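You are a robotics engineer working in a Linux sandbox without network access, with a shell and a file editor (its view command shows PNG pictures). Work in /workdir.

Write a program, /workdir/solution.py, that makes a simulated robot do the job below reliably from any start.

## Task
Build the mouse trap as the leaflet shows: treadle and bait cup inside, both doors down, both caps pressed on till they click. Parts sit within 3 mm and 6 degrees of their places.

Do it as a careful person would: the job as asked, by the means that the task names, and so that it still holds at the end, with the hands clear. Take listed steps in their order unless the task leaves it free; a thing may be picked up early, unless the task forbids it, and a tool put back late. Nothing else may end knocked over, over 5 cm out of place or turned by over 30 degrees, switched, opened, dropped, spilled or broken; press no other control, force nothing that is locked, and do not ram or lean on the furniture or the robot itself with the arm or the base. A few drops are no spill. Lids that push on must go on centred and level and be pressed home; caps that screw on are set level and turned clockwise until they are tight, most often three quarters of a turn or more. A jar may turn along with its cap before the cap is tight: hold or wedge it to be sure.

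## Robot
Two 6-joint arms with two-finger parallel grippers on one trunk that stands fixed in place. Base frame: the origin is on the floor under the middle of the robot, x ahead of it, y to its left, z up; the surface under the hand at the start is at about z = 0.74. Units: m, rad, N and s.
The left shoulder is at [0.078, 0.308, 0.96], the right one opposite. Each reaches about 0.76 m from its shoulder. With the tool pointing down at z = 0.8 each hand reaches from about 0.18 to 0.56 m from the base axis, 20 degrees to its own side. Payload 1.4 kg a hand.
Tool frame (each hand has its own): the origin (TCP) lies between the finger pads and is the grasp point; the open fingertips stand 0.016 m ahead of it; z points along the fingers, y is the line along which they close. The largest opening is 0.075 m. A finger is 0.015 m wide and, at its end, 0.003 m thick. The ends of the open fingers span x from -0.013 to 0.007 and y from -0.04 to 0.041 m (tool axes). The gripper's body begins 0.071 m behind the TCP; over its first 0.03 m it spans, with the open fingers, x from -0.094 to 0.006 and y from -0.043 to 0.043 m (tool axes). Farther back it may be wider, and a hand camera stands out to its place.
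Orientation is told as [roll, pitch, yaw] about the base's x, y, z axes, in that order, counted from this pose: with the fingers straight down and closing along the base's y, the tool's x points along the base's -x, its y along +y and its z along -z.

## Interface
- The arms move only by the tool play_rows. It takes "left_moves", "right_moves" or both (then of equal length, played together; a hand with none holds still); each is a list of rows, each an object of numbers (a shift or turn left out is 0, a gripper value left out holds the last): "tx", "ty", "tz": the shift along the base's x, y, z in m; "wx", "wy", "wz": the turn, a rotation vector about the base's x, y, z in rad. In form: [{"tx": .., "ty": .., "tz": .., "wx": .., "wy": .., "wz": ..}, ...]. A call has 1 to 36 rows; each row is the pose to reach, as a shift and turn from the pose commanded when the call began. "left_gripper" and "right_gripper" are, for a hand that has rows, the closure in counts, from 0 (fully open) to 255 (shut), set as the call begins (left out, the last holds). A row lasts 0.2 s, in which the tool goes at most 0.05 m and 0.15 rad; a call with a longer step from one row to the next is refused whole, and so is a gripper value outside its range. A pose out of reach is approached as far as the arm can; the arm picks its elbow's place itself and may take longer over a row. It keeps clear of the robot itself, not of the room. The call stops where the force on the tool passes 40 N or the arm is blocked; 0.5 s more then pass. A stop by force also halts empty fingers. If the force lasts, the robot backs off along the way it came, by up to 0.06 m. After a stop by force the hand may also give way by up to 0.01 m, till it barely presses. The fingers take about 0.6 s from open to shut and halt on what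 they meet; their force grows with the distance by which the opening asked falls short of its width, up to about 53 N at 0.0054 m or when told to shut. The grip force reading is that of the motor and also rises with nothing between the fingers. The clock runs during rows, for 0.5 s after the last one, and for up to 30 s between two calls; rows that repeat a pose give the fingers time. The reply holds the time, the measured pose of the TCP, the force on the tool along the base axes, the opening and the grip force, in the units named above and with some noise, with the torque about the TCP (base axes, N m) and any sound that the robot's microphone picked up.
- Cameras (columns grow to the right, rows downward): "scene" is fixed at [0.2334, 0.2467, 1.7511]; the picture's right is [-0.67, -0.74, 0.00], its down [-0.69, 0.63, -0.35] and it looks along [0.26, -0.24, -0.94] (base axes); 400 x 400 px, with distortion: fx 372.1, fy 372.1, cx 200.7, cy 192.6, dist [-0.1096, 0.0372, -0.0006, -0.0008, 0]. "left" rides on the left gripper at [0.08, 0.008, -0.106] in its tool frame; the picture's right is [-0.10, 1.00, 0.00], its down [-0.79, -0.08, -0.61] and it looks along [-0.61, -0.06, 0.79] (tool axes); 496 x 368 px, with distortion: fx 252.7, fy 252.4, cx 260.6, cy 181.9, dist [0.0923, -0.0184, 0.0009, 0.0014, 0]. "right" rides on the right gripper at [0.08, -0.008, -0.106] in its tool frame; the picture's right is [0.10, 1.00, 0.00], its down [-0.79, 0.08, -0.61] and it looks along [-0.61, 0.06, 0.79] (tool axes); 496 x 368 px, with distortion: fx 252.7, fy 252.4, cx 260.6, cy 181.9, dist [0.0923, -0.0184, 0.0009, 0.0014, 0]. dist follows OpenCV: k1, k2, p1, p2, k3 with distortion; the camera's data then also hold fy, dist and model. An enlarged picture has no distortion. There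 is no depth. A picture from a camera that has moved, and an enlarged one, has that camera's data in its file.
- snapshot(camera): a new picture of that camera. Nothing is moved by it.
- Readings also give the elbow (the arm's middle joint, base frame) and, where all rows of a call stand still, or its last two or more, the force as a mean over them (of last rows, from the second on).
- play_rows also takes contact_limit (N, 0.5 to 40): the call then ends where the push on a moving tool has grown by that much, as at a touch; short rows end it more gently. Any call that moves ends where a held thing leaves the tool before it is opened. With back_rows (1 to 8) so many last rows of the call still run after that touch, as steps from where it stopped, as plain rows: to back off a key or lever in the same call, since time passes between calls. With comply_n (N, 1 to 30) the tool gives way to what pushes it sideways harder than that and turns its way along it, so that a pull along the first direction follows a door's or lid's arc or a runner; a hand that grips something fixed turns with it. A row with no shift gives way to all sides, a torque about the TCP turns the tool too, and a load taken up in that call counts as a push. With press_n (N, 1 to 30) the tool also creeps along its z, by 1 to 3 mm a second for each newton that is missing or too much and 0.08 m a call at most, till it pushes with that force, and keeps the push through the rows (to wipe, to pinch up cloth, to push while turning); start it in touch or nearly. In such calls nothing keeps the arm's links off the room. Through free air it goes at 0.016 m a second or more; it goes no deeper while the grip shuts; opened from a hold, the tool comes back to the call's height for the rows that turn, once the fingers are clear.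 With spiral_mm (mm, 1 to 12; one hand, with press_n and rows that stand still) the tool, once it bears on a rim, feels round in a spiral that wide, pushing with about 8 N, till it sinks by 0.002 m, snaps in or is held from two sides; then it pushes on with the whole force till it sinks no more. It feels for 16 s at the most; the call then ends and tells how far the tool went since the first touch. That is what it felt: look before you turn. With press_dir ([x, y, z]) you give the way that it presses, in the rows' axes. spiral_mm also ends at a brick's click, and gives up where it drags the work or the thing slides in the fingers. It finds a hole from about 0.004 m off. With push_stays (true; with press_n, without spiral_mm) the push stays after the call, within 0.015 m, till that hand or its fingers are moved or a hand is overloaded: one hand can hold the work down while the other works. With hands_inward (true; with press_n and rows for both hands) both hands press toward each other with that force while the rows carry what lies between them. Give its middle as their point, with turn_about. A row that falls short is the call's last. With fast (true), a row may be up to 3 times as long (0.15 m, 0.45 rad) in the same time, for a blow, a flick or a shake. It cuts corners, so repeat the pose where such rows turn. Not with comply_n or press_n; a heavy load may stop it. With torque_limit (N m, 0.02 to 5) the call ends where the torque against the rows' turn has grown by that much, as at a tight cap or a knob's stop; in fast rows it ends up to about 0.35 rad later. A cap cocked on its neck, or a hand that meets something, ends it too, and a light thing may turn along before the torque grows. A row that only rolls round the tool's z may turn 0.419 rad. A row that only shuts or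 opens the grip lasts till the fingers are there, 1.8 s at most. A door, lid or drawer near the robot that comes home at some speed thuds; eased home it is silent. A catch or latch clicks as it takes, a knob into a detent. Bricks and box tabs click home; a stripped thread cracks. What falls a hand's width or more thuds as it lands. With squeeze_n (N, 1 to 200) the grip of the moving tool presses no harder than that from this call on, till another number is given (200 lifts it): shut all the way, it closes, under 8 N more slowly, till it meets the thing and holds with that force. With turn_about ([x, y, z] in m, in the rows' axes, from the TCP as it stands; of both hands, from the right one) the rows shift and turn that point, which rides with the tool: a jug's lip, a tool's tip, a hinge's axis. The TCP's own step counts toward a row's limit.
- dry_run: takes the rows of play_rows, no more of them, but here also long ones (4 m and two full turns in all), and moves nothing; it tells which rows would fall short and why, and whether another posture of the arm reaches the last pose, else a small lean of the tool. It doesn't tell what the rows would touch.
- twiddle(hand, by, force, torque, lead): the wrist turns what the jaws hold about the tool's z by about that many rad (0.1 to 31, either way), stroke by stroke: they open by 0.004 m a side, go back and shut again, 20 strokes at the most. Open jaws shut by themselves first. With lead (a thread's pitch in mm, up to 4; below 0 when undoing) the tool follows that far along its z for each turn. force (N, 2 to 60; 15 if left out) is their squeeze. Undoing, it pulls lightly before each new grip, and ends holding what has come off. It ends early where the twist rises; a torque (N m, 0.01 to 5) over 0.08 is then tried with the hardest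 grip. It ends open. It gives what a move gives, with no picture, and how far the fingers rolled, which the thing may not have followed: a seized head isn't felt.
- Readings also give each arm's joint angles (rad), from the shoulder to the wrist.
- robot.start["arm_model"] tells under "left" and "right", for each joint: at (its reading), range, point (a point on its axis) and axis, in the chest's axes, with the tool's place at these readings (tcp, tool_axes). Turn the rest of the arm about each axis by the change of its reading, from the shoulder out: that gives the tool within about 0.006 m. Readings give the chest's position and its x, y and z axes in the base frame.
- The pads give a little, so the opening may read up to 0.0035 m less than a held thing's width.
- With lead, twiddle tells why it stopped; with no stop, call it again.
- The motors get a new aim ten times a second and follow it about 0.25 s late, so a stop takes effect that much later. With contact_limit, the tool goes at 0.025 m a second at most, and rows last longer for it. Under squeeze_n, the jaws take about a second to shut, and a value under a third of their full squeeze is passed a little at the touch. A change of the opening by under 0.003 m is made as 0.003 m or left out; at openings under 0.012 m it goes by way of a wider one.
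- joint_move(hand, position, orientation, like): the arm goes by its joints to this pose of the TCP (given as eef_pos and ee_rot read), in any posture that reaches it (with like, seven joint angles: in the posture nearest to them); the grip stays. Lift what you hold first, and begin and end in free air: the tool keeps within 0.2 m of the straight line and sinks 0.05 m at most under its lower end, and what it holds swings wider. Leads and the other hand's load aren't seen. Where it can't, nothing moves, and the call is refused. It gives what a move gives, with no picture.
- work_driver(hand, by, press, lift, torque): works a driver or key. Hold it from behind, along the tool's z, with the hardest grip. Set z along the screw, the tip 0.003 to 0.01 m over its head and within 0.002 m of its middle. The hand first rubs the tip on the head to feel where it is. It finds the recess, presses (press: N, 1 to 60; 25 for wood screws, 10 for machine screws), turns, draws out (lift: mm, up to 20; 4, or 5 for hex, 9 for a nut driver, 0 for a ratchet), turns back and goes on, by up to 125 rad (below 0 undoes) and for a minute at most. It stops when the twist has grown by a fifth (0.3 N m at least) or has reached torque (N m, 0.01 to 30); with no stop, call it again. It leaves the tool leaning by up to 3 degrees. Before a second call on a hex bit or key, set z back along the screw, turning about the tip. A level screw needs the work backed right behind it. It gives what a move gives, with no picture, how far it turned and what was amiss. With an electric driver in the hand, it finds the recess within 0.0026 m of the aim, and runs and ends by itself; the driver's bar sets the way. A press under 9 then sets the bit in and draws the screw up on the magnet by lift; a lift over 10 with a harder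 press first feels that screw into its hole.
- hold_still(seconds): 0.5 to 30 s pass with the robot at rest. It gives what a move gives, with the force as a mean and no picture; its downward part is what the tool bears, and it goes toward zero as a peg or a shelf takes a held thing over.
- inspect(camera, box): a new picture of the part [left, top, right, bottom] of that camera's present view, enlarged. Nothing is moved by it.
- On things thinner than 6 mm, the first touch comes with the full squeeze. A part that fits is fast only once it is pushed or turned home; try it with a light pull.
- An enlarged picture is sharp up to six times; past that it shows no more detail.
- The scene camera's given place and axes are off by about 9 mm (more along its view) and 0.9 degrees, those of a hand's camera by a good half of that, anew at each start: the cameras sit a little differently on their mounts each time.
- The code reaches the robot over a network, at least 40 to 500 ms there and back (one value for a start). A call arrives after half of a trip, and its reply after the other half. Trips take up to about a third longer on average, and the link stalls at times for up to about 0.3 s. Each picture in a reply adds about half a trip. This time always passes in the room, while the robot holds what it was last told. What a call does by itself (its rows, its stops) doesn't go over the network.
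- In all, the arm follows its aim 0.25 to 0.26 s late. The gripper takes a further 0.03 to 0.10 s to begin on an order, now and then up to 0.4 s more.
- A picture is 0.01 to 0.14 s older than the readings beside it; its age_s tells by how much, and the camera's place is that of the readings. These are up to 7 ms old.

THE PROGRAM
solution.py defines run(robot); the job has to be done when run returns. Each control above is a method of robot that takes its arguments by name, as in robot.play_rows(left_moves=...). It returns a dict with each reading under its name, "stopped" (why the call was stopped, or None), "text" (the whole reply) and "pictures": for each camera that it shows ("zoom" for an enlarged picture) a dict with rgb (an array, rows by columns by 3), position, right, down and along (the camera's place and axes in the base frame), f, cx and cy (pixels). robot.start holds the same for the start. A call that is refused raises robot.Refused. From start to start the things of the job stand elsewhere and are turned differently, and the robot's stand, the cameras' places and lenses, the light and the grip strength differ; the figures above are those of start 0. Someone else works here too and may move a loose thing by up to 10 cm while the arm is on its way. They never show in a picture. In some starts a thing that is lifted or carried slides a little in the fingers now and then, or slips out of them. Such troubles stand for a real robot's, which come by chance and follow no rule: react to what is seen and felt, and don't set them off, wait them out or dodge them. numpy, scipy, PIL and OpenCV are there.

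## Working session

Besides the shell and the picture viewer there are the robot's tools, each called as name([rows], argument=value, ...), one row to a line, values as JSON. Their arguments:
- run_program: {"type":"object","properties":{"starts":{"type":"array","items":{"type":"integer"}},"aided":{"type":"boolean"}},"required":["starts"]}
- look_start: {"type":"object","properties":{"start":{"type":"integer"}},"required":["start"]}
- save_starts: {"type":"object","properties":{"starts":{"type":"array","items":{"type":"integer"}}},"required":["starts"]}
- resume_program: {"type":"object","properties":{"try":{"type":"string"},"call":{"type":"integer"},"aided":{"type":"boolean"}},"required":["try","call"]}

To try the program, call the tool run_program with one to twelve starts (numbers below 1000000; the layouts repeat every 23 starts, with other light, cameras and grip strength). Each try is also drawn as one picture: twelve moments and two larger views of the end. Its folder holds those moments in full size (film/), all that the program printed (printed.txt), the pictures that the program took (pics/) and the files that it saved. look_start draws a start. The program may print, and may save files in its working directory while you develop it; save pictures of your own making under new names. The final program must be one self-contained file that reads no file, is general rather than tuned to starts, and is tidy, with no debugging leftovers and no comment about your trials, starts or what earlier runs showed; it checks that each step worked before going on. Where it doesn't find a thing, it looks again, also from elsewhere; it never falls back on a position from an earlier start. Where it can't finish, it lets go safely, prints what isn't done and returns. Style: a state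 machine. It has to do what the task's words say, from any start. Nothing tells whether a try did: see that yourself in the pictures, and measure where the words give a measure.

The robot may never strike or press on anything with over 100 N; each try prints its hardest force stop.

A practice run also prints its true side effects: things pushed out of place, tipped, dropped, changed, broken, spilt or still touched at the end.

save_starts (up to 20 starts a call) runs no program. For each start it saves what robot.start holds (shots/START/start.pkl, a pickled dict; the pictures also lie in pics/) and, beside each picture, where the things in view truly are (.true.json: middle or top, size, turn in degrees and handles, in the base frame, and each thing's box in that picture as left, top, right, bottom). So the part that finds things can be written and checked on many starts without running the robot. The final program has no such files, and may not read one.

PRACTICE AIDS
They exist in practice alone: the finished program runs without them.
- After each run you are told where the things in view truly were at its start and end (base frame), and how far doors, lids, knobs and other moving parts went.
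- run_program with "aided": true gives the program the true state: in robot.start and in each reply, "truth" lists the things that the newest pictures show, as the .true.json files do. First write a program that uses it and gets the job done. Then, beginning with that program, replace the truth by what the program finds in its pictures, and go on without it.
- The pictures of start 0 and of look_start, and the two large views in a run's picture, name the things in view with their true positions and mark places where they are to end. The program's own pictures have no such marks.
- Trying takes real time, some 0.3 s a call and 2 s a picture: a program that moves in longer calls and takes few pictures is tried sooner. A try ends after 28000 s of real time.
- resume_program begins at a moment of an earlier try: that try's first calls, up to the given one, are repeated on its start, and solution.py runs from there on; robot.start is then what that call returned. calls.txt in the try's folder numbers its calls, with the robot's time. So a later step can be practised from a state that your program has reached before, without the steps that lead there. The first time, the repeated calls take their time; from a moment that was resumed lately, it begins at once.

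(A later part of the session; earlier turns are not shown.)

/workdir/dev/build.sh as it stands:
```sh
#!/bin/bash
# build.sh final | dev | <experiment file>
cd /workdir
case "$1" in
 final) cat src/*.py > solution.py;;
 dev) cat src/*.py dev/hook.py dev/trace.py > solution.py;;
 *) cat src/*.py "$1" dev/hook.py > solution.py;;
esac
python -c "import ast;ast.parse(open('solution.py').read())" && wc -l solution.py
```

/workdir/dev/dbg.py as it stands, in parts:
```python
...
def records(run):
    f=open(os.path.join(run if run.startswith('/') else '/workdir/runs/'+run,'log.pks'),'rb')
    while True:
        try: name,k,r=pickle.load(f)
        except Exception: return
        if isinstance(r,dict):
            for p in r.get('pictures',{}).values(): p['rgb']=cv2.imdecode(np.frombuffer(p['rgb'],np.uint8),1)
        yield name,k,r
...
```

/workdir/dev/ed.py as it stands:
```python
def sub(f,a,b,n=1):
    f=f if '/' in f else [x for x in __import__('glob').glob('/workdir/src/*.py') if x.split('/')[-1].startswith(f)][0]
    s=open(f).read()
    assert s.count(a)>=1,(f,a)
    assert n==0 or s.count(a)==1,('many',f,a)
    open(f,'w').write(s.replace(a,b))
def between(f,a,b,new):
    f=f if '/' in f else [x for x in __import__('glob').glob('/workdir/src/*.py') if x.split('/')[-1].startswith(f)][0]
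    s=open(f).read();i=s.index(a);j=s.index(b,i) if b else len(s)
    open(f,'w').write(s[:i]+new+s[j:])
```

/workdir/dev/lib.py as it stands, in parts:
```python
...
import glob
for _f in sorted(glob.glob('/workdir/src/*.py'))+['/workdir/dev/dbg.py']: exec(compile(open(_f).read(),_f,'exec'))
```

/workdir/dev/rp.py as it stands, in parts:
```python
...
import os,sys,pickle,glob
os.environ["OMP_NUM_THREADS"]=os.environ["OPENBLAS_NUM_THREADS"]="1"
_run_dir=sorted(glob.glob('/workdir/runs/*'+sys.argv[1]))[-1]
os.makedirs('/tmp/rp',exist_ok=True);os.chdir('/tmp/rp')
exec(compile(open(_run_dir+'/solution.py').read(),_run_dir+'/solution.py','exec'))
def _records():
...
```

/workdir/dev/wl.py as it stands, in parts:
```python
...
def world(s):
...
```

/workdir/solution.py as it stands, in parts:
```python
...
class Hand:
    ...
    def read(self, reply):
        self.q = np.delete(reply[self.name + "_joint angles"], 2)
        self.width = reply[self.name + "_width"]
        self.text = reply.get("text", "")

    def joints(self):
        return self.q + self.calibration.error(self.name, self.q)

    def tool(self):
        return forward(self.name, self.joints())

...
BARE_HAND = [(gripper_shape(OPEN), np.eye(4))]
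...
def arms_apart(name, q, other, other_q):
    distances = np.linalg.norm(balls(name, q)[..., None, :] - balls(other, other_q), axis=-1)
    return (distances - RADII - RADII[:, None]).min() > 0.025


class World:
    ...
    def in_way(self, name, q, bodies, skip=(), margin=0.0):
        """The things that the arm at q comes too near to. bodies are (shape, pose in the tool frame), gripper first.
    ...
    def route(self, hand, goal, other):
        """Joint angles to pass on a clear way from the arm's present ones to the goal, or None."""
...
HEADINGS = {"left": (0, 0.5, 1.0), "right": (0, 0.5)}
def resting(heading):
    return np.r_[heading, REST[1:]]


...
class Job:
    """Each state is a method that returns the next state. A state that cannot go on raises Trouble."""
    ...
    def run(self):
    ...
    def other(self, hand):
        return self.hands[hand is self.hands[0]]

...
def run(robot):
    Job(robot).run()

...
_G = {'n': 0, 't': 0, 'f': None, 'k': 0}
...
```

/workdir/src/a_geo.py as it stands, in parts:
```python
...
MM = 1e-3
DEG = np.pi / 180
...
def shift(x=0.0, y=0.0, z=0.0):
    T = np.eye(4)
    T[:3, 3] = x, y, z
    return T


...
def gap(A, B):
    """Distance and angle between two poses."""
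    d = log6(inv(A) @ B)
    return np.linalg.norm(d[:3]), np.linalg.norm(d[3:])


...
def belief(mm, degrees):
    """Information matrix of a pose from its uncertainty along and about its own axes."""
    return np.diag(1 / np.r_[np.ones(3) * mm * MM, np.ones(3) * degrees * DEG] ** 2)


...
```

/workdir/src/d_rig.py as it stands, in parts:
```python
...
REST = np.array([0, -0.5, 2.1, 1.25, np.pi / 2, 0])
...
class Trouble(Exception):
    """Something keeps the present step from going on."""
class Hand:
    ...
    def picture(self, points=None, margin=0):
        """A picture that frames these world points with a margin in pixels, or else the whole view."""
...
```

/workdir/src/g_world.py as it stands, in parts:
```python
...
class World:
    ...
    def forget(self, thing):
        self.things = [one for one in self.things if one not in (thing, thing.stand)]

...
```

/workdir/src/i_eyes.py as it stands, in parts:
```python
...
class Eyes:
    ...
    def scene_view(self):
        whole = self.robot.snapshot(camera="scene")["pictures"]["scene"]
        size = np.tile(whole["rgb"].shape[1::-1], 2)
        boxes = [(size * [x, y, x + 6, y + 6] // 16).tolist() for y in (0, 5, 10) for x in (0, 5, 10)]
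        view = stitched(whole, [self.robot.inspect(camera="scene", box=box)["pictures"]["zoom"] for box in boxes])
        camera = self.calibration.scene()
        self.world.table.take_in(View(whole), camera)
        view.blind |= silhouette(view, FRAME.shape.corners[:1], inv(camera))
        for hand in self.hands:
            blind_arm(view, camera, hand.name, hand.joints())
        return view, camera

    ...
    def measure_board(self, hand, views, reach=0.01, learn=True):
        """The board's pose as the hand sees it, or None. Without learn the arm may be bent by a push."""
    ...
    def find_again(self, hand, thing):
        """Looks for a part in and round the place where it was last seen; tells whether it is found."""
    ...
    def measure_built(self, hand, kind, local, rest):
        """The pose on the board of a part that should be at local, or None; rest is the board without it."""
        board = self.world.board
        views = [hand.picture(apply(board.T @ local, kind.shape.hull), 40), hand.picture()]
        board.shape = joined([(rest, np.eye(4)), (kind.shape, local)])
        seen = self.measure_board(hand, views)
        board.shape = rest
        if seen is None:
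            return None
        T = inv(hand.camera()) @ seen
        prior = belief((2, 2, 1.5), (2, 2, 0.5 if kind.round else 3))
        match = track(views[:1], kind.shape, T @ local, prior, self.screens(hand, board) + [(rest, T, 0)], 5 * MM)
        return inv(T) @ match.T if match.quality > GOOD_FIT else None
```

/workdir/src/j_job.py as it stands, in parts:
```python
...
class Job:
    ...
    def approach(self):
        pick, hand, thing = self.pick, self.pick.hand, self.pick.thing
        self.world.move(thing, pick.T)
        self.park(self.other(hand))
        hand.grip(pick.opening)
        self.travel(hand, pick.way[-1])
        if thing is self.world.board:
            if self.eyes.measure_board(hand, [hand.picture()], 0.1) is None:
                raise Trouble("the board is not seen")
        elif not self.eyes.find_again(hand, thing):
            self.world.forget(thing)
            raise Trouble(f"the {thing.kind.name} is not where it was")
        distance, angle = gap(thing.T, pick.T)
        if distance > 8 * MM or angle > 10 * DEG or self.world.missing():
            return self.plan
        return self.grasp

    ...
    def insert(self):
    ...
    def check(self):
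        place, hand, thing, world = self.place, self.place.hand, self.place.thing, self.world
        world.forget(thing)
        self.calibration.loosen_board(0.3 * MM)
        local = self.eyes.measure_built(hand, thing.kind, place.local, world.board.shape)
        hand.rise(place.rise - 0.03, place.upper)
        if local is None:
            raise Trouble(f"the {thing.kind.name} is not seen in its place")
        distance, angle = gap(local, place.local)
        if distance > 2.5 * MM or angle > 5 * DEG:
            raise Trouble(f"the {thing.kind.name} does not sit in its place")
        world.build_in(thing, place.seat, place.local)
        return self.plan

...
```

run_program(starts=[33,46,47,48], aided=true)

```text
start 33: the program ran to its end; ended at 378 s after 288 calls; force stops 0; side effects: none; picture: runs/017_start33/film.png
truly, at the start (base frame, m): trap board middle [0.422, -0.182, 0.784], turned 20.0 degrees; trap treadle middle [0.295, -0.086, 0.754], turned 25.0 degrees; bait cup middle [0.491, -0.011, 0.752], turned -111.0 degrees; mesh tunnel middle [0.603, -0.071, 0.77], turned -6.0 degrees; carrying handle middle [0.426, -0.362, 0.759], turned 139.0 degrees; door guide middle [0.653, 0.074, 0.779], turned -149.0 degrees; drop door middle [0.254, -0.397, 0.797], turned -135.0 degrees; door guide middle [0.536, 0.071, 0.779], turned -117.0 degrees; drop door middle [0.214, -0.436, 0.797], turned -135.0 degrees; push cap middle [0.175, -0.27, 0.748], turned -105.0 degrees; push cap middle [0.254, -0.14, 0.748], turned -11.0 degrees; mouse trap leaflet middle [0.632, -0.344, 0.873], turned -135.0 degrees
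truly, at the end (base frame, m): trap board middle [0.423, -0.182, 0.784], turned 20.0 degrees; trap treadle middle [0.401, -0.191, 0.768], turned 20.0 degrees; bait cup middle [0.459, -0.169, 0.766], turned -121.0 degrees; mesh tunnel middle [0.666, -0.056, 0.77], turned -4.0 degrees; carrying handle middle [0.426, -0.362, 0.759], turned 139.0 degrees; door guide middle [0.497, -0.155, 0.793], turned -160.0 degrees; drop door middle [0.254, -0.397, 0.797], turned -135.0 degrees; door guide middle [0.349, -0.209, 0.793], turned -160.0 degrees; drop door middle [0.214, -0.436, 0.797], turned -135.0 degrees; push cap middle [0.175, -0.27, 0.748], turned -105.0 degrees; push cap middle [0.254, -0.14, 0.748], turned -11.0 degrees; mouse trap leaflet middle [0.632, -0.344, 0.873], turned -135.0 degrees
grasp: the tunnel is not seen
Not built in: tunnel, door, door, handle, cap, cap
calls 288 cpu 54

start 46: the program ran to its end; ended at 291 s after 193 calls; force stops 0; side effects: mt treadle is still touched; picture: runs/017_start46/film.png
truly, at the start (base frame, m): trap board middle [0.526, 0.098, 0.784], turned -89.0 degrees; trap treadle middle [0.38, 0.027, 0.754], turned 2.0 degrees; bait cup middle [0.473, -0.074, 0.752], turned -75.0 degrees; mesh tunnel middle [0.565, 0.332, 0.77], turned -70.0 degrees; carrying handle middle [0.429, -0.288, 0.759], turned -121.0 degrees; door guide middle [0.406, 0.372, 0.779], turned -74.0 degrees; drop door middle [0.56, -0.201, 0.797], turned -90.0 degrees; door guide middle [0.43, 0.273, 0.779], turned -104.0 degrees; drop door middle [0.56, -0.257, 0.797], turned -90.0 degrees; push cap middle [0.522, -0.134, 0.748], turned 14.0 degrees; push cap middle [0.564, -0.081, 0.748], turned 81.0 degrees
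truly, at the end (base frame, m): trap board middle [0.406, -0.036, 0.784], turned -88.0 degrees; trap treadle middle [0.404, -0.01, 0.77], turned -81.0 degrees; bait cup middle [0.389, -0.382, 0.752], turned -116.0 degrees; mesh tunnel middle [0.565, 0.332, 0.77], turned -70.0 degrees; carrying handle middle [0.429, -0.288, 0.759], turned -121.0 degrees; door guide middle [0.406, 0.372, 0.779], turned -74.0 degrees; drop door middle [0.56, -0.201, 0.797], turned -90.0 degrees; door guide middle [0.43, 0.273, 0.779], turned -104.0 degrees; drop door middle [0.56, -0.257, 0.797], turned -90.0 degrees; push cap middle [0.522, -0.134, 0.748], turned 14.0 degrees; push cap middle [0.564, -0.081, 0.748], turned 81.0 degrees; mouse trap leaflet middle [0.731, 0.099, 0.873], turned -91.0 degrees
line_up: the arm was stopped
Not built in: treadle, cup, guide, guide, tunnel, door, door, handle, cap, cap
calls 193 cpu 32

start 47: the program ran to its end; ended at 799 s after 471 calls; force stops 0; side effects: none; picture: runs/017_start47/film.png
truly, at the start (base frame, m): trap board middle [0.51, 0.072, 0.784], turned 82.0 degrees; trap treadle middle [0.628, 0.241, 0.754], turned 59.0 degrees; bait cup middle [0.503, 0.384, 0.752], turned 97.0 degrees; mesh tunnel middle [0.597, 0.373, 0.77], turned 109.0 degrees; carrying handle middle [0.374, -0.022, 0.759], turned -36.0 degrees; door guide middle [0.39, 0.364, 0.779], turned -103.0 degrees; drop door middle [0.56, -0.251, 0.797], turned -90.0 degrees; door guide middle [0.426, 0.259, 0.779], turned -94.0 degrees; drop door middle [0.56, -0.307, 0.797], turned -90.0 degrees; push cap middle [0.494, -0.17, 0.748], turned -111.0 degrees; push cap middle [0.433, -0.18, 0.748], turned -10.0 degrees
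truly, at the end (base frame, m): trap board middle [0.411, -0.032, 0.784], turned 97.0 degrees; trap treadle middle [0.414, -0.055, 0.768], turned 97.0 degrees; bait cup middle [0.407, 0.006, 0.766], turned 43.0 degrees; mesh tunnel middle [0.411, -0.031, 0.784], turned 96.0 degrees; carrying handle middle [0.428, -0.403, 0.759], turned -121.0 degrees; door guide middle [0.402, 0.047, 0.793], turned -83.0 degrees; drop door middle [0.56, -0.251, 0.797], turned -90.0 degrees; door guide middle [0.421, -0.11, 0.793], turned -83.0 degrees; drop door middle [0.421, -0.11, 0.805], turned -83.0 degrees; push cap middle [0.494, -0.17, 0.748], turned -111.0 degrees; push cap middle [0.433, -0.18, 0.748], turned -10.0 degrees; mouse trap leaflet middle [0.791, 0.067, 0.873], turned -90.0 degrees
check: the door does not sit in its place
Not built in: door, door, handle, cap, cap
calls 471 cpu 79

start 48: the program ran to its end; ended at 76 s after 45 calls; force stops 0; side effects: none; picture: runs/017_start48/film.png
truly, at the start (base frame, m): trap board middle [0.494, 0.038, 0.784], turned -93.0 degrees; trap treadle middle [0.37, 0.007, 0.754], turned 54.0 degrees; bait cup middle [0.347, 0.084, 0.752], turned -115.0 degrees; mesh tunnel middle [0.585, 0.397, 0.77], turned -88.0 degrees; carrying handle middle [0.404, -0.149, 0.759], turned -122.0 degrees; door guide middle [0.371, 0.378, 0.779], turned -121.0 degrees; drop door middle [0.56, -0.201, 0.797], turned -90.0 degrees; door guide middle [0.397, 0.21, 0.779], turned -74.0 degrees; drop door middle [0.56, -0.257, 0.797], turned -90.0 degrees; push cap middle [0.315, -0.056, 0.748], turned 45.0 degrees
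truly, at the end (base frame, m): trap board middle [0.494, 0.038, 0.784], turned -93.0 degrees; trap treadle middle [0.37, 0.007, 0.754], turned 54.0 degrees; bait cup middle [0.347, 0.084, 0.752], turned -115.0 degrees; mesh tunnel middle [0.585, 0.397, 0.77], turned -88.0 degrees; carrying handle middle [0.404, -0.149, 0.759], turned -122.0 degrees; door guide middle [0.371, 0.378, 0.779], turned -121.0 degrees; drop door middle [0.56, -0.201, 0.797], turned -90.0 degrees; door guide middle [0.397, 0.21, 0.779], turned -74.0 degrees; drop door middle [0.56, -0.257, 0.797], turned -90.0 degrees; push cap middle [0.498, -0.298, 0.748], turned -141.0 degrees; push cap middle [0.315, -0.056, 0.748], turned 45.0 degrees
calibrate: there is no clear way
Not built in: treadle, cup, guide, guide, tunnel, door, door, handle, cap, cap
calls 45 cpu 9
```

```bash
cd /workdir; cat > dev/n.sh <<'EOF'
#!/bin/bash
# n.sh RUN N : the last N notes
f=$(ls -d /workdir/runs/*$1 | tail -1)
tail -n ${2:-20} $f/notes.txt | sed -E 's/ sd\([^)]*\)//; s/ cpu [0-9]+//' | cut -c1-${3:-170}
EOF
chmod +x dev/n.sh; dev/n.sh start33 12; echo; dev/n.sh start46 42; echo; dev/n.sh start48 8; echo; dev/n.sh start47 32
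```

```text
[281 357s]  forget guide
[281 357s] PLAN
[281 357s] MOVE tunnel right lean 36 w56 cost 0.7 0.6 [ 0.598  -0.0696] -> seat
[281 357s] APPROACH
[283 368s]  grip 75.0 -> 74.9
[286 373s]  loose #81 q0.86 n178 d(0.17 -0.15 -0.01 | -0.15 -0.10 -0.01)  truth[-5.1 -0.2 -0.8] yaw-0
[286 373s] GRASP
[287 377s]  settle (4.59 2.95 -0.43 | 0.36 -0.40 0.25) looks 0
[288 377s]  loose #82 q0.24 n273 d(-0.47 0.12 -0.02 | -0.28 -0.01 -0.09) FAIL
[288 377s] TROUBLE the tunnel is not seen
[288 377s] RECOVER
[288 377s] GIVE_UP

[147 222s]  grip 0.0 -> 5.3
[147 222s] LIFT
[149 225s]  held #35 q0.75 n674 d(0.03 0.48 0.74 | 0.03 -0.00 0.00) w5.3  truth[ -1.1 -18.1   0.1] yaw-2
[149 225s] CARRY
[150 228s] SET_DOWN
[151 228s]  held #36 q0.74 n674 d(0.00 -0.04 -0.01 | -0.03 -0.04 -0.03) w5.3  truth[ -5.2 -12.5   2.4] yaw-2
[152 231s]  settle (1.46 1.65 -0.45 | -0.50 -0.44 0.20) looks 0
[153 231s]  held #37 q0.76 n674 d(0.03 -0.05 0.02 | 0.06 -0.02 -0.02) w5.3  truth[ -3.4 -14.1   1.9] yaw-1
[161 240s]  descend 15.4 (1.16 -0.11 15.41 | 0.18 -0.67 -0.43) lags [-0.9, 0.0, 0.0, -0.2, 0.1, -0.5, 2.2, 6.6] F [-3.5, 0.1, 12.6]
[161 240s] RELEASE
[163 244s]  grip 25.0 -> 25.3
[165 247s]  board #38 q0.75 n719 d(-0.13 -2.82 1.10 | -0.01 -0.29 0.14) chi4  truth[ -6.2 -14.5   0.9] yaw-2
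[165 247s] PLAN
[165 247s] MOVE treadle left lean 12 w4 cost 0.0 0.1 [0.4495 0.4993] -> seat
[165 247s] APPROACH
[166 252s]  grip 23.0 -> 22.3
[169 256s]  loose #39 q0.60 n198 d(0.11 -0.06 0.24 | 0.09 -0.06 0.01)  truth[ 17.  -16.7   1.8] yaw-2
[169 256s] GRASP
[170 260s]  settle (-0.46 1.19 0.60 | 0.05 -0.05 -0.22) looks 0
[171 260s]  loose #40 q0.70 n181 d(0.10 -0.03 0.15 | 0.04 -0.07 -0.03)  truth[ 16.6 -13.9   2.3] yaw-2
[172 262s]  settle (-0.03 -0.01 -0.72 | 0.25 0.14 0.03) looks 1
[173 262s]  loose #41 q0.70 n185 d(0.11 -0.02 0.15 | 0.09 -0.09 -0.05)  truth[ 16.2 -13.6   1.9] yaw-2
[180 270s]  descend -0.3 (0.53 -0.73 -0.30 | 0.08 0.14 0.20) lags [-0.7, -0.1, -0.2, -1.8, -0.1, -0.3, -0.3, -0.3] F [0.2, 0.5, 0.1]
[181 272s]  grip 0.0 -> 3.1
[181 272s] LIFT
[183 276s]  held #42 q0.70 n159 d(1.21 -0.07 -0.07 | -0.26 0.46 -0.11) w3.1  truth[ 17.  -15.2   1.6] yaw-2
[183 276s] CARRY
[185 282s]  board #43 q0.72 n511 d(0.31 1.70 1.18 | 0.03 -0.14 0.21) chi3  truth[ -4.5 -13.9   0.7] yaw-2
[186 282s]  held #44 q0.70 n159 d(-0.00 0.03 -0.16 | 0.24 0.06 0.08) w3.1  truth[ -2.1 -14.8   0.1] yaw-2
[187 286s]  settle (-1.17 0.46 0.88 | -0.39 0.19 -0.24) looks 0
[189 286s]  held #45 q0.72 n159 d(-0.31 -0.01 0.08 | -0.13 -0.09 0.01) w3.1  truth[ -2.3 -15.    1.6] yaw-2
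[189 286s]  board #46 q0.64 n950 d(0.92 1.47 1.95 | 0.14 -0.07 0.38) chi10  truth[ -3.8 -15.2   1.3] yaw-2
[189 286s]   off (-1.75 -2.29 26.68 | -0.21 0.12 -0.14) side 3.02 up 26.69 F [-0.9, -0.9, 0.2]
[189 286s] LINE_UP
[190 288s]  settle (0.39 0.20 0.00 | 0.25 -0.23 0.24) looks 1
[192 288s]  held #47 q0.77 n159 d(-0.51 0.04 0.15 | -0.06 -0.02 0.07) w3.1  truth[ -2.4 -15.9  -0.1] yaw-2
[192 288s]  board #48 q0.77 n813 d(0.52 0.93 -0.13 | -0.18 -0.21 -0.10) chi10  truth[ -3.8 -15.2  -0.2] yaw-2
[192 288s]   off (-0.27 0.28 14.16 | 0.18 -0.10 0.09) side 0.47 up 14.13 F [-0.8, 0.2, 0.1]
[193 291s] STOP stopped in row 6 (left hand): the held thing left the tool; the commanded pose is now the measured one
[193 291s] TROUBLE the arm was stopped
[193 291s] RECOVER
[193 291s] GIVE_UP

[37 60s]  board #12 q0.75 n781 d(19.40 -23.48 -16.51 | -3.54 -2.61 1.16) chi2  truth[11.9  1.5 -1.2] yaw-0
[39 63s]  board #13 q0.76 n744 d(-3.29 1.54 -0.10 | -0.25 0.14 -0.10) chi6  truth[11.5  0.3  0.2] yaw-1
[41 70s]  board #14 q0.74 n781 d(-2.02 -2.19 -0.06 | 0.13 0.08 0.01) chi7  truth[ 9.2 -0.2 -0.3] yaw-1
[43 72s]  board #15 q0.79 n682 d(-1.02 -1.16 -1.92 | 0.03 -0.27 0.27) chi5  truth[10.2  0.2 -0.9] yaw-0
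[45 76s]  board #16 q0.77 n817 d(-1.17 1.99 1.29 | 0.22 0.33 -0.07) chi3  truth[12.3 -1.4  0.6] yaw-1
[45 76s] TROUBLE there is no clear way
[45 76s] RECOVER
[45 76s] GIVE_UP

[431 738s]  held #128 q0.76 n110 d(0.03 -30.88 4.88 | -16.21 -0.03 -0.23) w11.0  truth[15.   3.7 -0.2] yaw0
[432 743s]  settle (-0.99 -0.21 0.10 | 0.20 -0.13 0.17) looks 0
[434 743s]  held #129 q0.75 n112 d(0.25 -0.11 0.07 | -0.09 -0.13 0.01) w11.0  truth[15.3  4.  -0.3] yaw0
[434 743s]  board #130 q0.71 n447 d(-1.77 -0.76 -0.40 | 0.05 0.04 -0.03) chi4  truth[15.1  5.1 -0.4] yaw0
[434 743s]   off (-1.22 -1.47 97.03 | 0.21 -0.19 -0.16) side 1.98 up 97.03 F [0.6, -0.1, 1.1]
[434 743s] LINE_UP
[435 747s]  settle (-0.66 0.40 0.38 | -0.04 -0.30 -0.27) looks 1
[437 747s]  held #131 q0.67 n104 d(-3.34 -10.72 1.58 | -6.10 1.85 1.38) w11.0  truth[14.7  5.3 -0.3] yaw1
[437 747s]  board #132 q0.73 n559 d(-0.97 -0.56 -0.38 | -0.02 0.04 0.03) chi2  truth[15.   5.8 -0.4] yaw0
[437 747s]   off (0.38 0.01 81.96 | 0.34 -0.14 0.20) side 0.42 up 81.96 F [-0.3, -1.0, -0.6]
[438 751s]  settle (0.32 0.01 0.52 | 0.02 -0.37 0.39) looks 2
[440 751s]  held #133 q0.72 n112 d(0.37 0.01 0.27 | -0.05 -0.17 -0.01) w11.0  truth[14.7  4.7  1. ] yaw-0
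[440 751s]  board #134 q0.73 n503 d(-1.73 -0.38 0.16 | -0.00 0.02 -0.08) chi3  truth[15.   4.9  0. ] yaw0
[440 751s]   off (-1.03 1.11 81.78 | 0.33 0.15 -0.37) side 1.69 up 81.78 F [0.4, 0.4, 0.2]
[441 755s]  settle (0.65 0.16 -0.01 | -0.17 -0.05 -0.16) looks 3
[443 755s]  held #135 q0.66 n112 d(0.52 -0.10 -0.05 | -0.08 -0.30 0.08) w11.0  truth[14.5  5.   0.3] yaw1
[443 755s]  board #136 q0.78 n706 d(-0.46 -0.58 0.34 | -0.06 -0.02 0.04) chi1  truth[14.9  6.   0.2] yaw0
[443 755s]   off (0.90 0.37 81.02 | -0.04 -0.08 0.18) side 1.06 up 81.02 F [-0.2, 0.8, -0.2]
[443 755s] INSERT
[463 783s]  descend 2.9 (0.50 -0.68 2.94 | -0.04 -0.06 -0.12) lags [1.2, 0.6, 1.0, 0.9, 1.0, 0.6, 0.4, 2.9] F [-0.5, 0.3, 8.0]
[465 783s]  held #137 q0.78 n61 d(-0.57 -0.16 0.01 | -0.05 0.36 0.25) w11.0  truth[15.5  5.6  0.3] yaw1
[465 783s]  board #138 q0.75 n723 d(-0.52 -1.07 0.27 | 0.09 -0.22 0.15) chi-1  truth[15.6  5.8  0.2] yaw1
[465 783s]   off (-0.45 -0.29 0.34 | 0.24 0.43 0.18) side 0.61 up 0.34 F [-0.5, 0.3, 8.0]
[465 783s] RELEASE
[467 789s]  grip 22.0 -> 22.0
[468 791s] CHECK
[468 791s]  forget door
[470 791s]  board #139 q0.70 n910 d(1.22 0.03 0.41 | -0.13 0.09 0.29) chi3  truth[14.1  7.5  0.3] yaw1
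[470 791s]  built #140 q0.82 n89 d(-4.32 -0.15 -0.04 | 0.00 2.18 1.23) (-4.32 -0.15 -0.04 | 0.00 2.18 1.23)
[471 798s] TROUBLE the door does not sit in its place
[471 798s] RECOVER
[471 798s] GIVE_UP
```

```bash
cd /workdir; cat > dev/pm.py <<'EOF'
"""post mortem: exec(open('dev/pm.py').read()); job=replay('017_start48', last_call, current_source=False)"""
import os,sys,pickle,glob
os.environ["OMP_NUM_THREADS"]=os.environ["OPENBLAS_NUM_THREADS"]="1"
class _End(BaseException): pass
def replay(run,last=1e9,stop_at_trouble=0):
    """runs the run's own program on its log; afterwards the module's names are global here"""
    d=sorted(glob.glob('/workdir/runs/*'+run))[-1];G=globals()
    os.makedirs('/tmp/rp',exist_ok=True);os.chdir('/tmp/rp')
    exec(compile(open(d+'/solution.py').read(),d+'/solution.py','exec'),G)
    exec(compile(open('/workdir/dev/dbg.py').read(),'dbg','exec'),G)
    class Replay:
        class Refused(Exception): pass
        def __init__(s): s.it=records(d);s.start=next(s.it)[2];s.truth=s.start.get('truth')
        def __getattr__(s,name):
            def call(**k):
                rec=next(s.it,None)
                if rec is None or rec[0]!=name or _G['n']>=last: raise _End
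                _G['n']+=1;r=rec[2]
                if isinstance(r,str): raise s.Refused(r)
                if r.get('truth'): s.truth=r['truth']
                if 'time' in r: _G['t']=r['time']
                return r
            return call
    job=Job(Replay());rec=Job.recover;n=[0]
    def stop(s):
        n[0]+=1
        if n[0]==stop_at_trouble: raise _End
        return rec(s)
    stop.__name__='recover';Job.recover=stop
    try: job.run()
    except _End: pass
    return job
EOF
cat > /tmp/t.py <<'EOF'
exec(open('/workdir/dev/pm.py').read())
j=replay('017_start48',stop_at_trouble=1)
w=j.world
for h in j.hands:
    print(h.name,h.joints(),h.tool()[:3,3],[t.kind.name for t in w.in_way(h.name,h.joints(),BARE_HAND)])
    for hd in HEADINGS[h.name]:
        print(hd,[t.kind.name for t in w.in_way(h.name,resting(hd),BARE_HAND,margin=0.016)],w.route(h,resting(hd),j.other(h)) is not None,arms_apart(h.name,resting(hd),j.other(h).name,j.other(h).joints()))
print(w.table.low,w.table.high,[(t.kind.name,t.T[:3,3]) for t in w.things])
EOF
python /tmp/t.py
```

```text
calibrate: there is no clear way
left [-0.6851 -0.4912  2.0955  1.2486  1.586   0.0157] [0.1894 0.4081 1.0017] []
0 [] True True
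0.5 [] True True
1.0 [] False False
right [0.8637 0.5607 1.1112 1.3694 1.8366 1.3638] [0.3382 0.0224 0.9731] []
0 [] True True
0.5 [] True True
[ 0.285 -0.48 ] [0.885 0.69 ] [("robot's frame", array([0., 0., 0.])), ('leaflet', array([0.7787, 0.0622, 0.742 ])), ('board', array([0.5052, 0.0365, 0.754 ]))]
```

```bash
cd /workdir; cat > /tmp/e3.py <<'EOF'
import sys; sys.path.insert(0,'/workdir/dev')
from ed import *
sub('j_','''            for hand in self.hands:
                centres = balls''','''            for hand in sorted(self.hands, key=lambda hand: -np.abs(hand.joints() - REST)[1:].sum()):
                centres = balls''')
sub('j_','''            if seen is None:
                raise Trouble(f"the {thing.kind.name} is not seen")
            if gap(thing.T, pick.T)[1] > 20 * DEG:''','''            if seen is None or gap(thing.T, pick.T)[1] > 20 * DEG:''')
sub('j_','''        distance, angle = gap(local, place.local)
        if distance > 2.5 * MM or angle > 5 * DEG:''','''        middle = shift(*thing.shape.points.mean(0))
        distance, angle = gap(local @ middle, place.local @ middle)
        if distance > 3 * MM or angle > 5 * DEG:''')
sub('i_','''        prior = belief((2, 2, 1.5), (2, 2, 0.5 if kind.round else 3))''','''        prior = belief((1.5, 1.5, 1.5), (1, 1, 0.5 if kind.round else 2))''')
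sub('j_','''            if self.eyes.measure_board(hand, [hand.picture()], 0.1) is None:
                raise Trouble("the board is not seen")
        elif not self.eyes.find_again(hand, thing):
            self.world.forget(thing)
            raise Trouble(f"the {thing.kind.name} is not where it was")''','''            if self.eyes.measure_board(hand, [hand.picture()], 0.1) is None:
                raise Trouble("the board is not seen")
        elif not self.eyes.find_again(hand, thing):
            self.world.forget(thing)
            return self.survey''')
EOF
python /tmp/e3.py; dev/build.sh dev
```

```text
2238 solution.py
```

run_program(starts=[33,47,48,49,50,51,52,53], aided=true)

```text
start 33: the program ran to its end; ended at 837 s after 652 calls; force stops 0; side effects: mt cap1 is still touched; mt cup does not stay where it was left; mt tunnel does not stay where it was left; mt cap2 does not stay where it was left; mt guide1 does not stay where it was left; mt treadle does not stay where it was left; picture: runs/018_start33/film.png
truly, at the start (base frame, m): trap board middle [0.422, -0.182, 0.784], turned 20.0 degrees; trap treadle middle [0.295, -0.086, 0.754], turned 25.0 degrees; bait cup middle [0.491, -0.011, 0.752], turned -111.0 degrees; mesh tunnel middle [0.603, -0.071, 0.77], turned -6.0 degrees; carrying handle middle [0.426, -0.362, 0.759], turned 139.0 degrees; door guide middle [0.653, 0.074, 0.779], turned -149.0 degrees; drop door middle [0.254, -0.397, 0.797], turned -135.0 degrees; door guide middle [0.536, 0.071, 0.779], turned -117.0 degrees; drop door middle [0.214, -0.436, 0.797], turned -135.0 degrees; push cap middle [0.175, -0.27, 0.748], turned -105.0 degrees; push cap middle [0.254, -0.14, 0.748], turned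 -11.0 degrees; mouse trap leaflet middle [0.632, -0.344, 0.873], turned -135.0 degrees
truly, at the end (base frame, m): trap board middle [0.424, -0.171, 0.787], turned 18.0 degrees; trap treadle middle [0.402, -0.18, 0.772], turned 18.0 degrees; bait cup middle [0.46, -0.161, 0.77], turned -123.0 degrees; mesh tunnel middle [0.425, -0.171, 0.788], turned 18.0 degrees; carrying handle middle [0.422, -0.167, 0.837], turned 19.0 degrees; door guide middle [0.499, -0.146, 0.797], turned -162.0 degrees; drop door middle [0.348, -0.194, 0.809], turned -162.0 degrees; door guide middle [0.348, -0.194, 0.797], turned -162.0 degrees; drop door middle [0.498, -0.146, 0.809], turned -162.0 degrees; push cap middle [0.41, -0.128, 0.827], turned -177.0 degrees; mouse trap leaflet middle [0.632, -0.344, 0.873], turned -135.0 degrees
press: the board is not seen
Not built in: cap
calls 652 cpu 114

start 47: the program ran to its end; ended at 617 s after 364 calls; force stops 0; side effects: mt tunnel is still touched; picture: runs/018_start47/film.png
truly, at the start (base frame, m): trap board middle [0.51, 0.072, 0.784], turned 82.0 degrees; trap treadle middle [0.628, 0.241, 0.754], turned 59.0 degrees; bait cup middle [0.503, 0.384, 0.752], turned 97.0 degrees; mesh tunnel middle [0.597, 0.373, 0.77], turned 109.0 degrees; carrying handle middle [0.374, -0.022, 0.759], turned -36.0 degrees; door guide middle [0.39, 0.364, 0.779], turned -103.0 degrees; drop door middle [0.56, -0.251, 0.797], turned -90.0 degrees; door guide middle [0.426, 0.259, 0.779], turned -94.0 degrees; drop door middle [0.56, -0.307, 0.797], turned -90.0 degrees; push cap middle [0.494, -0.17, 0.748], turned -111.0 degrees; push cap middle [0.433, -0.18, 0.748], turned -10.0 degrees
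truly, at the end (base frame, m): trap board middle [0.412, -0.033, 0.784], turned 97.0 degrees; trap treadle middle [0.415, -0.055, 0.768], turned 96.0 degrees; bait cup middle [0.408, 0.006, 0.766], turned 44.0 degrees; mesh tunnel middle [0.595, 0.373, 0.772], turned 108.0 degrees; carrying handle middle [0.454, -0.43, 0.759], turned -91.0 degrees; door guide middle [0.403, 0.046, 0.793], turned -83.0 degrees; drop door middle [0.56, -0.251, 0.797], turned -90.0 degrees; door guide middle [0.422, -0.111, 0.793], turned -83.0 degrees; drop door middle [0.56, -0.307, 0.797], turned -90.0 degrees; push cap middle [0.494, -0.17, 0.748], turned -111.0 degrees; push cap middle [0.433, -0.18, 0.748], turned -10.0 degrees; mouse trap leaflet middle [0.791, 0.067, 0.873], turned -90.0 degrees
grasp: the fingers do not hold the tunnel as they should
Not built in: tunnel, door, door, handle, cap, cap
calls 364 cpu 65

start 48: the program ran to its end; ended at 576 s after 354 calls; force stops 0; side effects: mt tunnel is still touched; picture: runs/018_start48/film.png
truly, at the start (base frame, m): trap board middle [0.494, 0.038, 0.784], turned -93.0 degrees; trap treadle middle [0.37, 0.007, 0.754], turned 54.0 degrees; bait cup middle [0.347, 0.084, 0.752], turned -115.0 degrees; mesh tunnel middle [0.585, 0.397, 0.77], turned -88.0 degrees; carrying handle middle [0.404, -0.149, 0.759], turned -122.0 degrees; door guide middle [0.371, 0.378, 0.779], turned -121.0 degrees; drop door middle [0.56, -0.201, 0.797], turned -90.0 degrees; door guide middle [0.397, 0.21, 0.779], turned -74.0 degrees; drop door middle [0.56, -0.257, 0.797], turned -90.0 degrees; push cap middle [0.315, -0.056, 0.748], turned 45.0 degrees
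truly, at the end (base frame, m): trap board middle [0.418, -0.173, 0.784], turned -94.0 degrees; trap treadle middle [0.419, -0.15, 0.768], turned -94.0 degrees; bait cup middle [0.416, -0.212, 0.766], turned -133.0 degrees; mesh tunnel middle [0.587, 0.399, 0.772], turned -88.0 degrees; carrying handle middle [0.439, -0.397, 0.759], turned -90.0 degrees; door guide middle [0.413, -0.252, 0.793], turned 86.0 degrees; drop door middle [0.56, -0.201, 0.797], turned -90.0 degrees; door guide middle [0.423, -0.095, 0.793], turned -94.0 degrees; drop door middle [0.56, -0.257, 0.797], turned -90.0 degrees; push cap middle [0.498, -0.298, 0.748], turned -141.0 degrees; push cap middle [0.315, -0.056, 0.748], turned 45.0 degrees; mouse trap leaflet middle [0.786, 0.052, 0.873], turned -91.0 degrees
grasp: the fingers do not hold the tunnel as they should
Not built in: tunnel, door, door, handle, cap, cap
calls 354 cpu 71

start 49: the program ran to its end; ended at 552 s after 379 calls; force stops 0; side effects: none; picture: runs/018_start49/film.png
truly, at the start (base frame, m): trap board middle [0.565, 0.14, 0.784], turned 91.0 degrees; trap treadle middle [0.508, -0.081, 0.754], turned -98.0 degrees; bait cup middle [0.375, 0.313, 0.752], turned 7.0 degrees; mesh tunnel middle [0.516, 0.342, 0.77], turned -6.0 degrees; carrying handle middle [0.323, -0.15, 0.759], turned 126.0 degrees; door guide middle [0.347, 0.404, 0.779], turned -54.0 degrees; drop door middle [0.51, -0.201, 0.797], turned -90.0 degrees; door guide middle [0.33, 0.254, 0.779], turned -96.0 degrees; drop door middle [0.51, -0.257, 0.797], turned -90.0 degrees; push cap middle [0.444, -0.117, 0.748], turned 127.0 degrees; push cap middle [0.333, -0.039, 0.748], turned -16.0 degrees
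truly, at the end (base frame, m): trap board middle [0.352, 0.038, 0.784], turned 91.0 degrees; trap treadle middle [0.352, 0.015, 0.768], turned 91.0 degrees; bait cup middle [0.351, 0.076, 0.766], turned -67.0 degrees; mesh tunnel middle [0.352, 0.039, 0.784], turned -89.0 degrees; carrying handle middle [0.323, -0.15, 0.759], turned 126.0 degrees; door guide middle [0.35, 0.117, 0.793], turned -89.0 degrees; drop door middle [0.51, -0.201, 0.797], turned -90.0 degrees; door guide middle [0.353, -0.04, 0.793], turned -89.0 degrees; drop door middle [0.368, -0.056, 0.803], turned -89.0 degrees; push cap middle [0.444, -0.117, 0.748], turned 127.0 degrees; push cap middle [0.382, -0.366, 0.748], turned -76.0 degrees; mouse trap leaflet middle [0.751, 0.065, 0.873], turned -90.0 degrees
carry: the arm was stopped
Not built in: door, door, handle, cap, cap
calls 379 cpu 72

start 50: the program ran to its end; ended at 382 s after 287 calls; force stops 1, the hardest at 40 N; side effects: none; picture: runs/018_start50/film.png
truly, at the start (base frame, m): trap board middle [0.436, -0.109, 0.784], turned 84.0 degrees; trap treadle middle [0.411, 0.1, 0.754], turned 48.0 degrees; bait cup middle [0.427, 0.211, 0.752], turned 170.0 degrees; mesh tunnel middle [0.749, 0.229, 0.77], turned 153.0 degrees; carrying handle middle [0.711, -0.396, 0.759], turned 26.0 degrees; door guide middle [0.499, 0.306, 0.779], turned -113.0 degrees; drop door middle [0.56, -0.351, 0.797], turned -90.0 degrees; door guide middle [0.534, 0.121, 0.779], turned -113.0 degrees; push cap middle [0.44, -0.256, 0.748], turned -60.0 degrees; push cap middle [0.356, -0.304, 0.748], turned -29.0 degrees
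truly, at the end (base frame, m): trap board middle [0.437, -0.109, 0.784], turned 84.0 degrees; trap treadle middle [0.435, -0.133, 0.768], turned 84.0 degrees; bait cup middle [0.441, -0.072, 0.766], turned 134.0 degrees; mesh tunnel middle [0.745, 0.222, 0.77], turned 155.0 degrees; carrying handle middle [0.711, -0.396, 0.759], turned 26.0 degrees; door guide middle [0.428, -0.188, 0.793], turned -96.0 degrees; drop door middle [0.56, -0.351, 0.797], turned -90.0 degrees; door guide middle [0.445, -0.031, 0.793], turned -96.0 degrees; drop door middle [0.56, -0.407, 0.797], turned -90.0 degrees; push cap middle [0.44, -0.256, 0.748], turned -60.0 degrees; push cap middle [0.356, -0.304, 0.748], turned -29.0 degrees; mouse trap leaflet middle [0.739, -0.079, 0.873], turned -93.0 degrees
withdraw: the arm was stopped
Not built in: tunnel, door, door, handle, cap, cap
calls 287 cpu 55

start 51: the program ran to its end; ended at 809 s after 622 calls; force stops 0; side effects: none; picture: runs/018_start51/film.png
truly, at the start (base frame, m): trap board middle [0.538, 0.047, 0.784], turned -73.0 degrees; trap treadle middle [0.362, 0.144, 0.754], turned 46.0 degrees; bait cup middle [0.406, 0.232, 0.752], turned 33.0 degrees; mesh tunnel middle [0.502, 0.316, 0.77], turned 121.0 degrees; carrying handle middle [0.404, -0.016, 0.759], turned 24.0 degrees; door guide middle [0.43, 0.464, 0.779], turned -93.0 degrees; drop door middle [0.51, -0.201, 0.797], turned -90.0 degrees; door guide middle [0.322, 0.245, 0.779], turned -97.0 degrees; drop door middle [0.51, -0.257, 0.797], turned -90.0 degrees; push cap middle [0.367, 0.062, 0.748], turned 164.0 degrees; push cap middle [0.4, -0.238, 0.748], turned 30.0 degrees
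truly, at the end (base frame, m): trap board middle [0.377, -0.083, 0.784], turned -103.0 degrees; trap treadle middle [0.383, -0.061, 0.768], turned -103.0 degrees; bait cup middle [0.369, -0.12, 0.766], turned 21.0 degrees; mesh tunnel middle [0.378, -0.082, 0.784], turned 77.0 degrees; carrying handle middle [0.377, -0.083, 0.833], turned -104.0 degrees; door guide middle [0.359, -0.16, 0.793], turned -103.0 degrees; drop door middle [0.36, -0.16, 0.805], turned -103.0 degrees; door guide middle [0.395, -0.006, 0.793], turned -103.0 degrees; drop door middle [0.396, -0.006, 0.805], turned -103.0 degrees; push cap middle [0.419, -0.093, 0.827], turned 138.0 degrees; push cap middle [0.335, -0.073, 0.827], turned 20.0 degrees
The trap is built.
calls 622 cpu 122

start 52: the program ran to its end; ended at 1173 s after 676 calls; force stops 0; side effects: none; picture: runs/018_start52/film.png
truly, at the start (base frame, m): trap board middle [0.54, 0.148, 0.784], turned -90.0 degrees; trap treadle middle [0.518, -0.016, 0.754], turned 1.0 degrees; bait cup middle [0.631, 0.004, 0.752], turned -174.0 degrees; mesh tunnel middle [0.499, 0.311, 0.77], turned -177.0 degrees; carrying handle middle [0.417, 0.133, 0.759], turned 42.0 degrees; door guide middle [0.459, 0.428, 0.779], turned -68.0 degrees; drop door middle [0.56, -0.151, 0.797], turned -90.0 degrees; door guide middle [0.412, 0.368, 0.779], turned -92.0 degrees; drop door middle [0.56, -0.207, 0.797], turned -90.0 degrees; push cap middle [0.469, -0.16, 0.748], turned 98.0 degrees; push cap middle [0.469, -0.093, 0.748], turned -116.0 degrees
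truly, at the end (base frame, m): trap board middle [0.405, -0.009, 0.784], turned -89.0 degrees; trap treadle middle [0.405, 0.013, 0.768], turned -88.0 degrees; bait cup middle [0.406, -0.047, 0.766], turned -175.0 degrees; mesh tunnel middle [0.406, -0.01, 0.784], turned 91.0 degrees; carrying handle middle [0.405, -0.009, 0.833], turned 91.0 degrees; door guide middle [0.407, -0.089, 0.793], turned -89.0 degrees; drop door middle [0.408, -0.089, 0.805], turned -88.0 degrees; door guide middle [0.403, 0.069, 0.793], turned -89.0 degrees; drop door middle [0.404, 0.069, 0.805], turned -89.0 degrees; push cap middle [0.448, -0.009, 0.827], turned 112.0 degrees; push cap middle [0.362, -0.01, 0.827], turned -134.0 degrees
The trap is built.
calls 676 cpu 137

start 53: the program ran to its end; ended at 908 s after 699 calls; force stops 0; side effects: none; picture: runs/018_start53/film.png
truly, at the start (base frame, m): trap board middle [0.459, -0.323, 0.784], turned -139.0 degrees; trap treadle middle [0.553, -0.01, 0.754], turned 115.0 degrees; bait cup middle [0.338, -0.181, 0.752], turned -12.0 degrees; mesh tunnel middle [0.581, -0.147, 0.77], turned 41.0 degrees; carrying handle middle [0.367, -0.122, 0.759], turned 57.0 degrees; door guide middle [0.721, 0.032, 0.779], turned -115.0 degrees; drop door middle [0.289, -0.432, 0.797], turned -135.0 degrees; door guide middle [0.502, -0.093, 0.779], turned -171.0 degrees; drop door middle [0.25, -0.472, 0.797], turned -135.0 degrees; push cap middle [0.343, -0.296, 0.748], turned -132.0 degrees; push cap middle [0.316, -0.265, 0.748], turned 45.0 degrees
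truly, at the end (base frame, m): trap board middle [0.461, -0.323, 0.784], turned -139.0 degrees; trap treadle middle [0.478, -0.308, 0.768], turned -139.0 degrees; bait cup middle [0.432, -0.348, 0.766], turned -45.0 degrees; mesh tunnel middle [0.461, -0.322, 0.784], turned 41.0 degrees; carrying handle middle [0.461, -0.322, 0.833], turned 41.0 degrees; door guide middle [0.402, -0.375, 0.793], turned -139.0 degrees; drop door middle [0.402, -0.375, 0.805], turned -139.0 degrees; door guide middle [0.521, -0.271, 0.793], turned 41.0 degrees; drop door middle [0.522, -0.272, 0.805], turned -139.0 degrees; push cap middle [0.489, -0.355, 0.827], turned -164.0 degrees; push cap middle [0.433, -0.29, 0.827], turned -2.0 degrees
The trap is built.
calls 699 cpu 124
```

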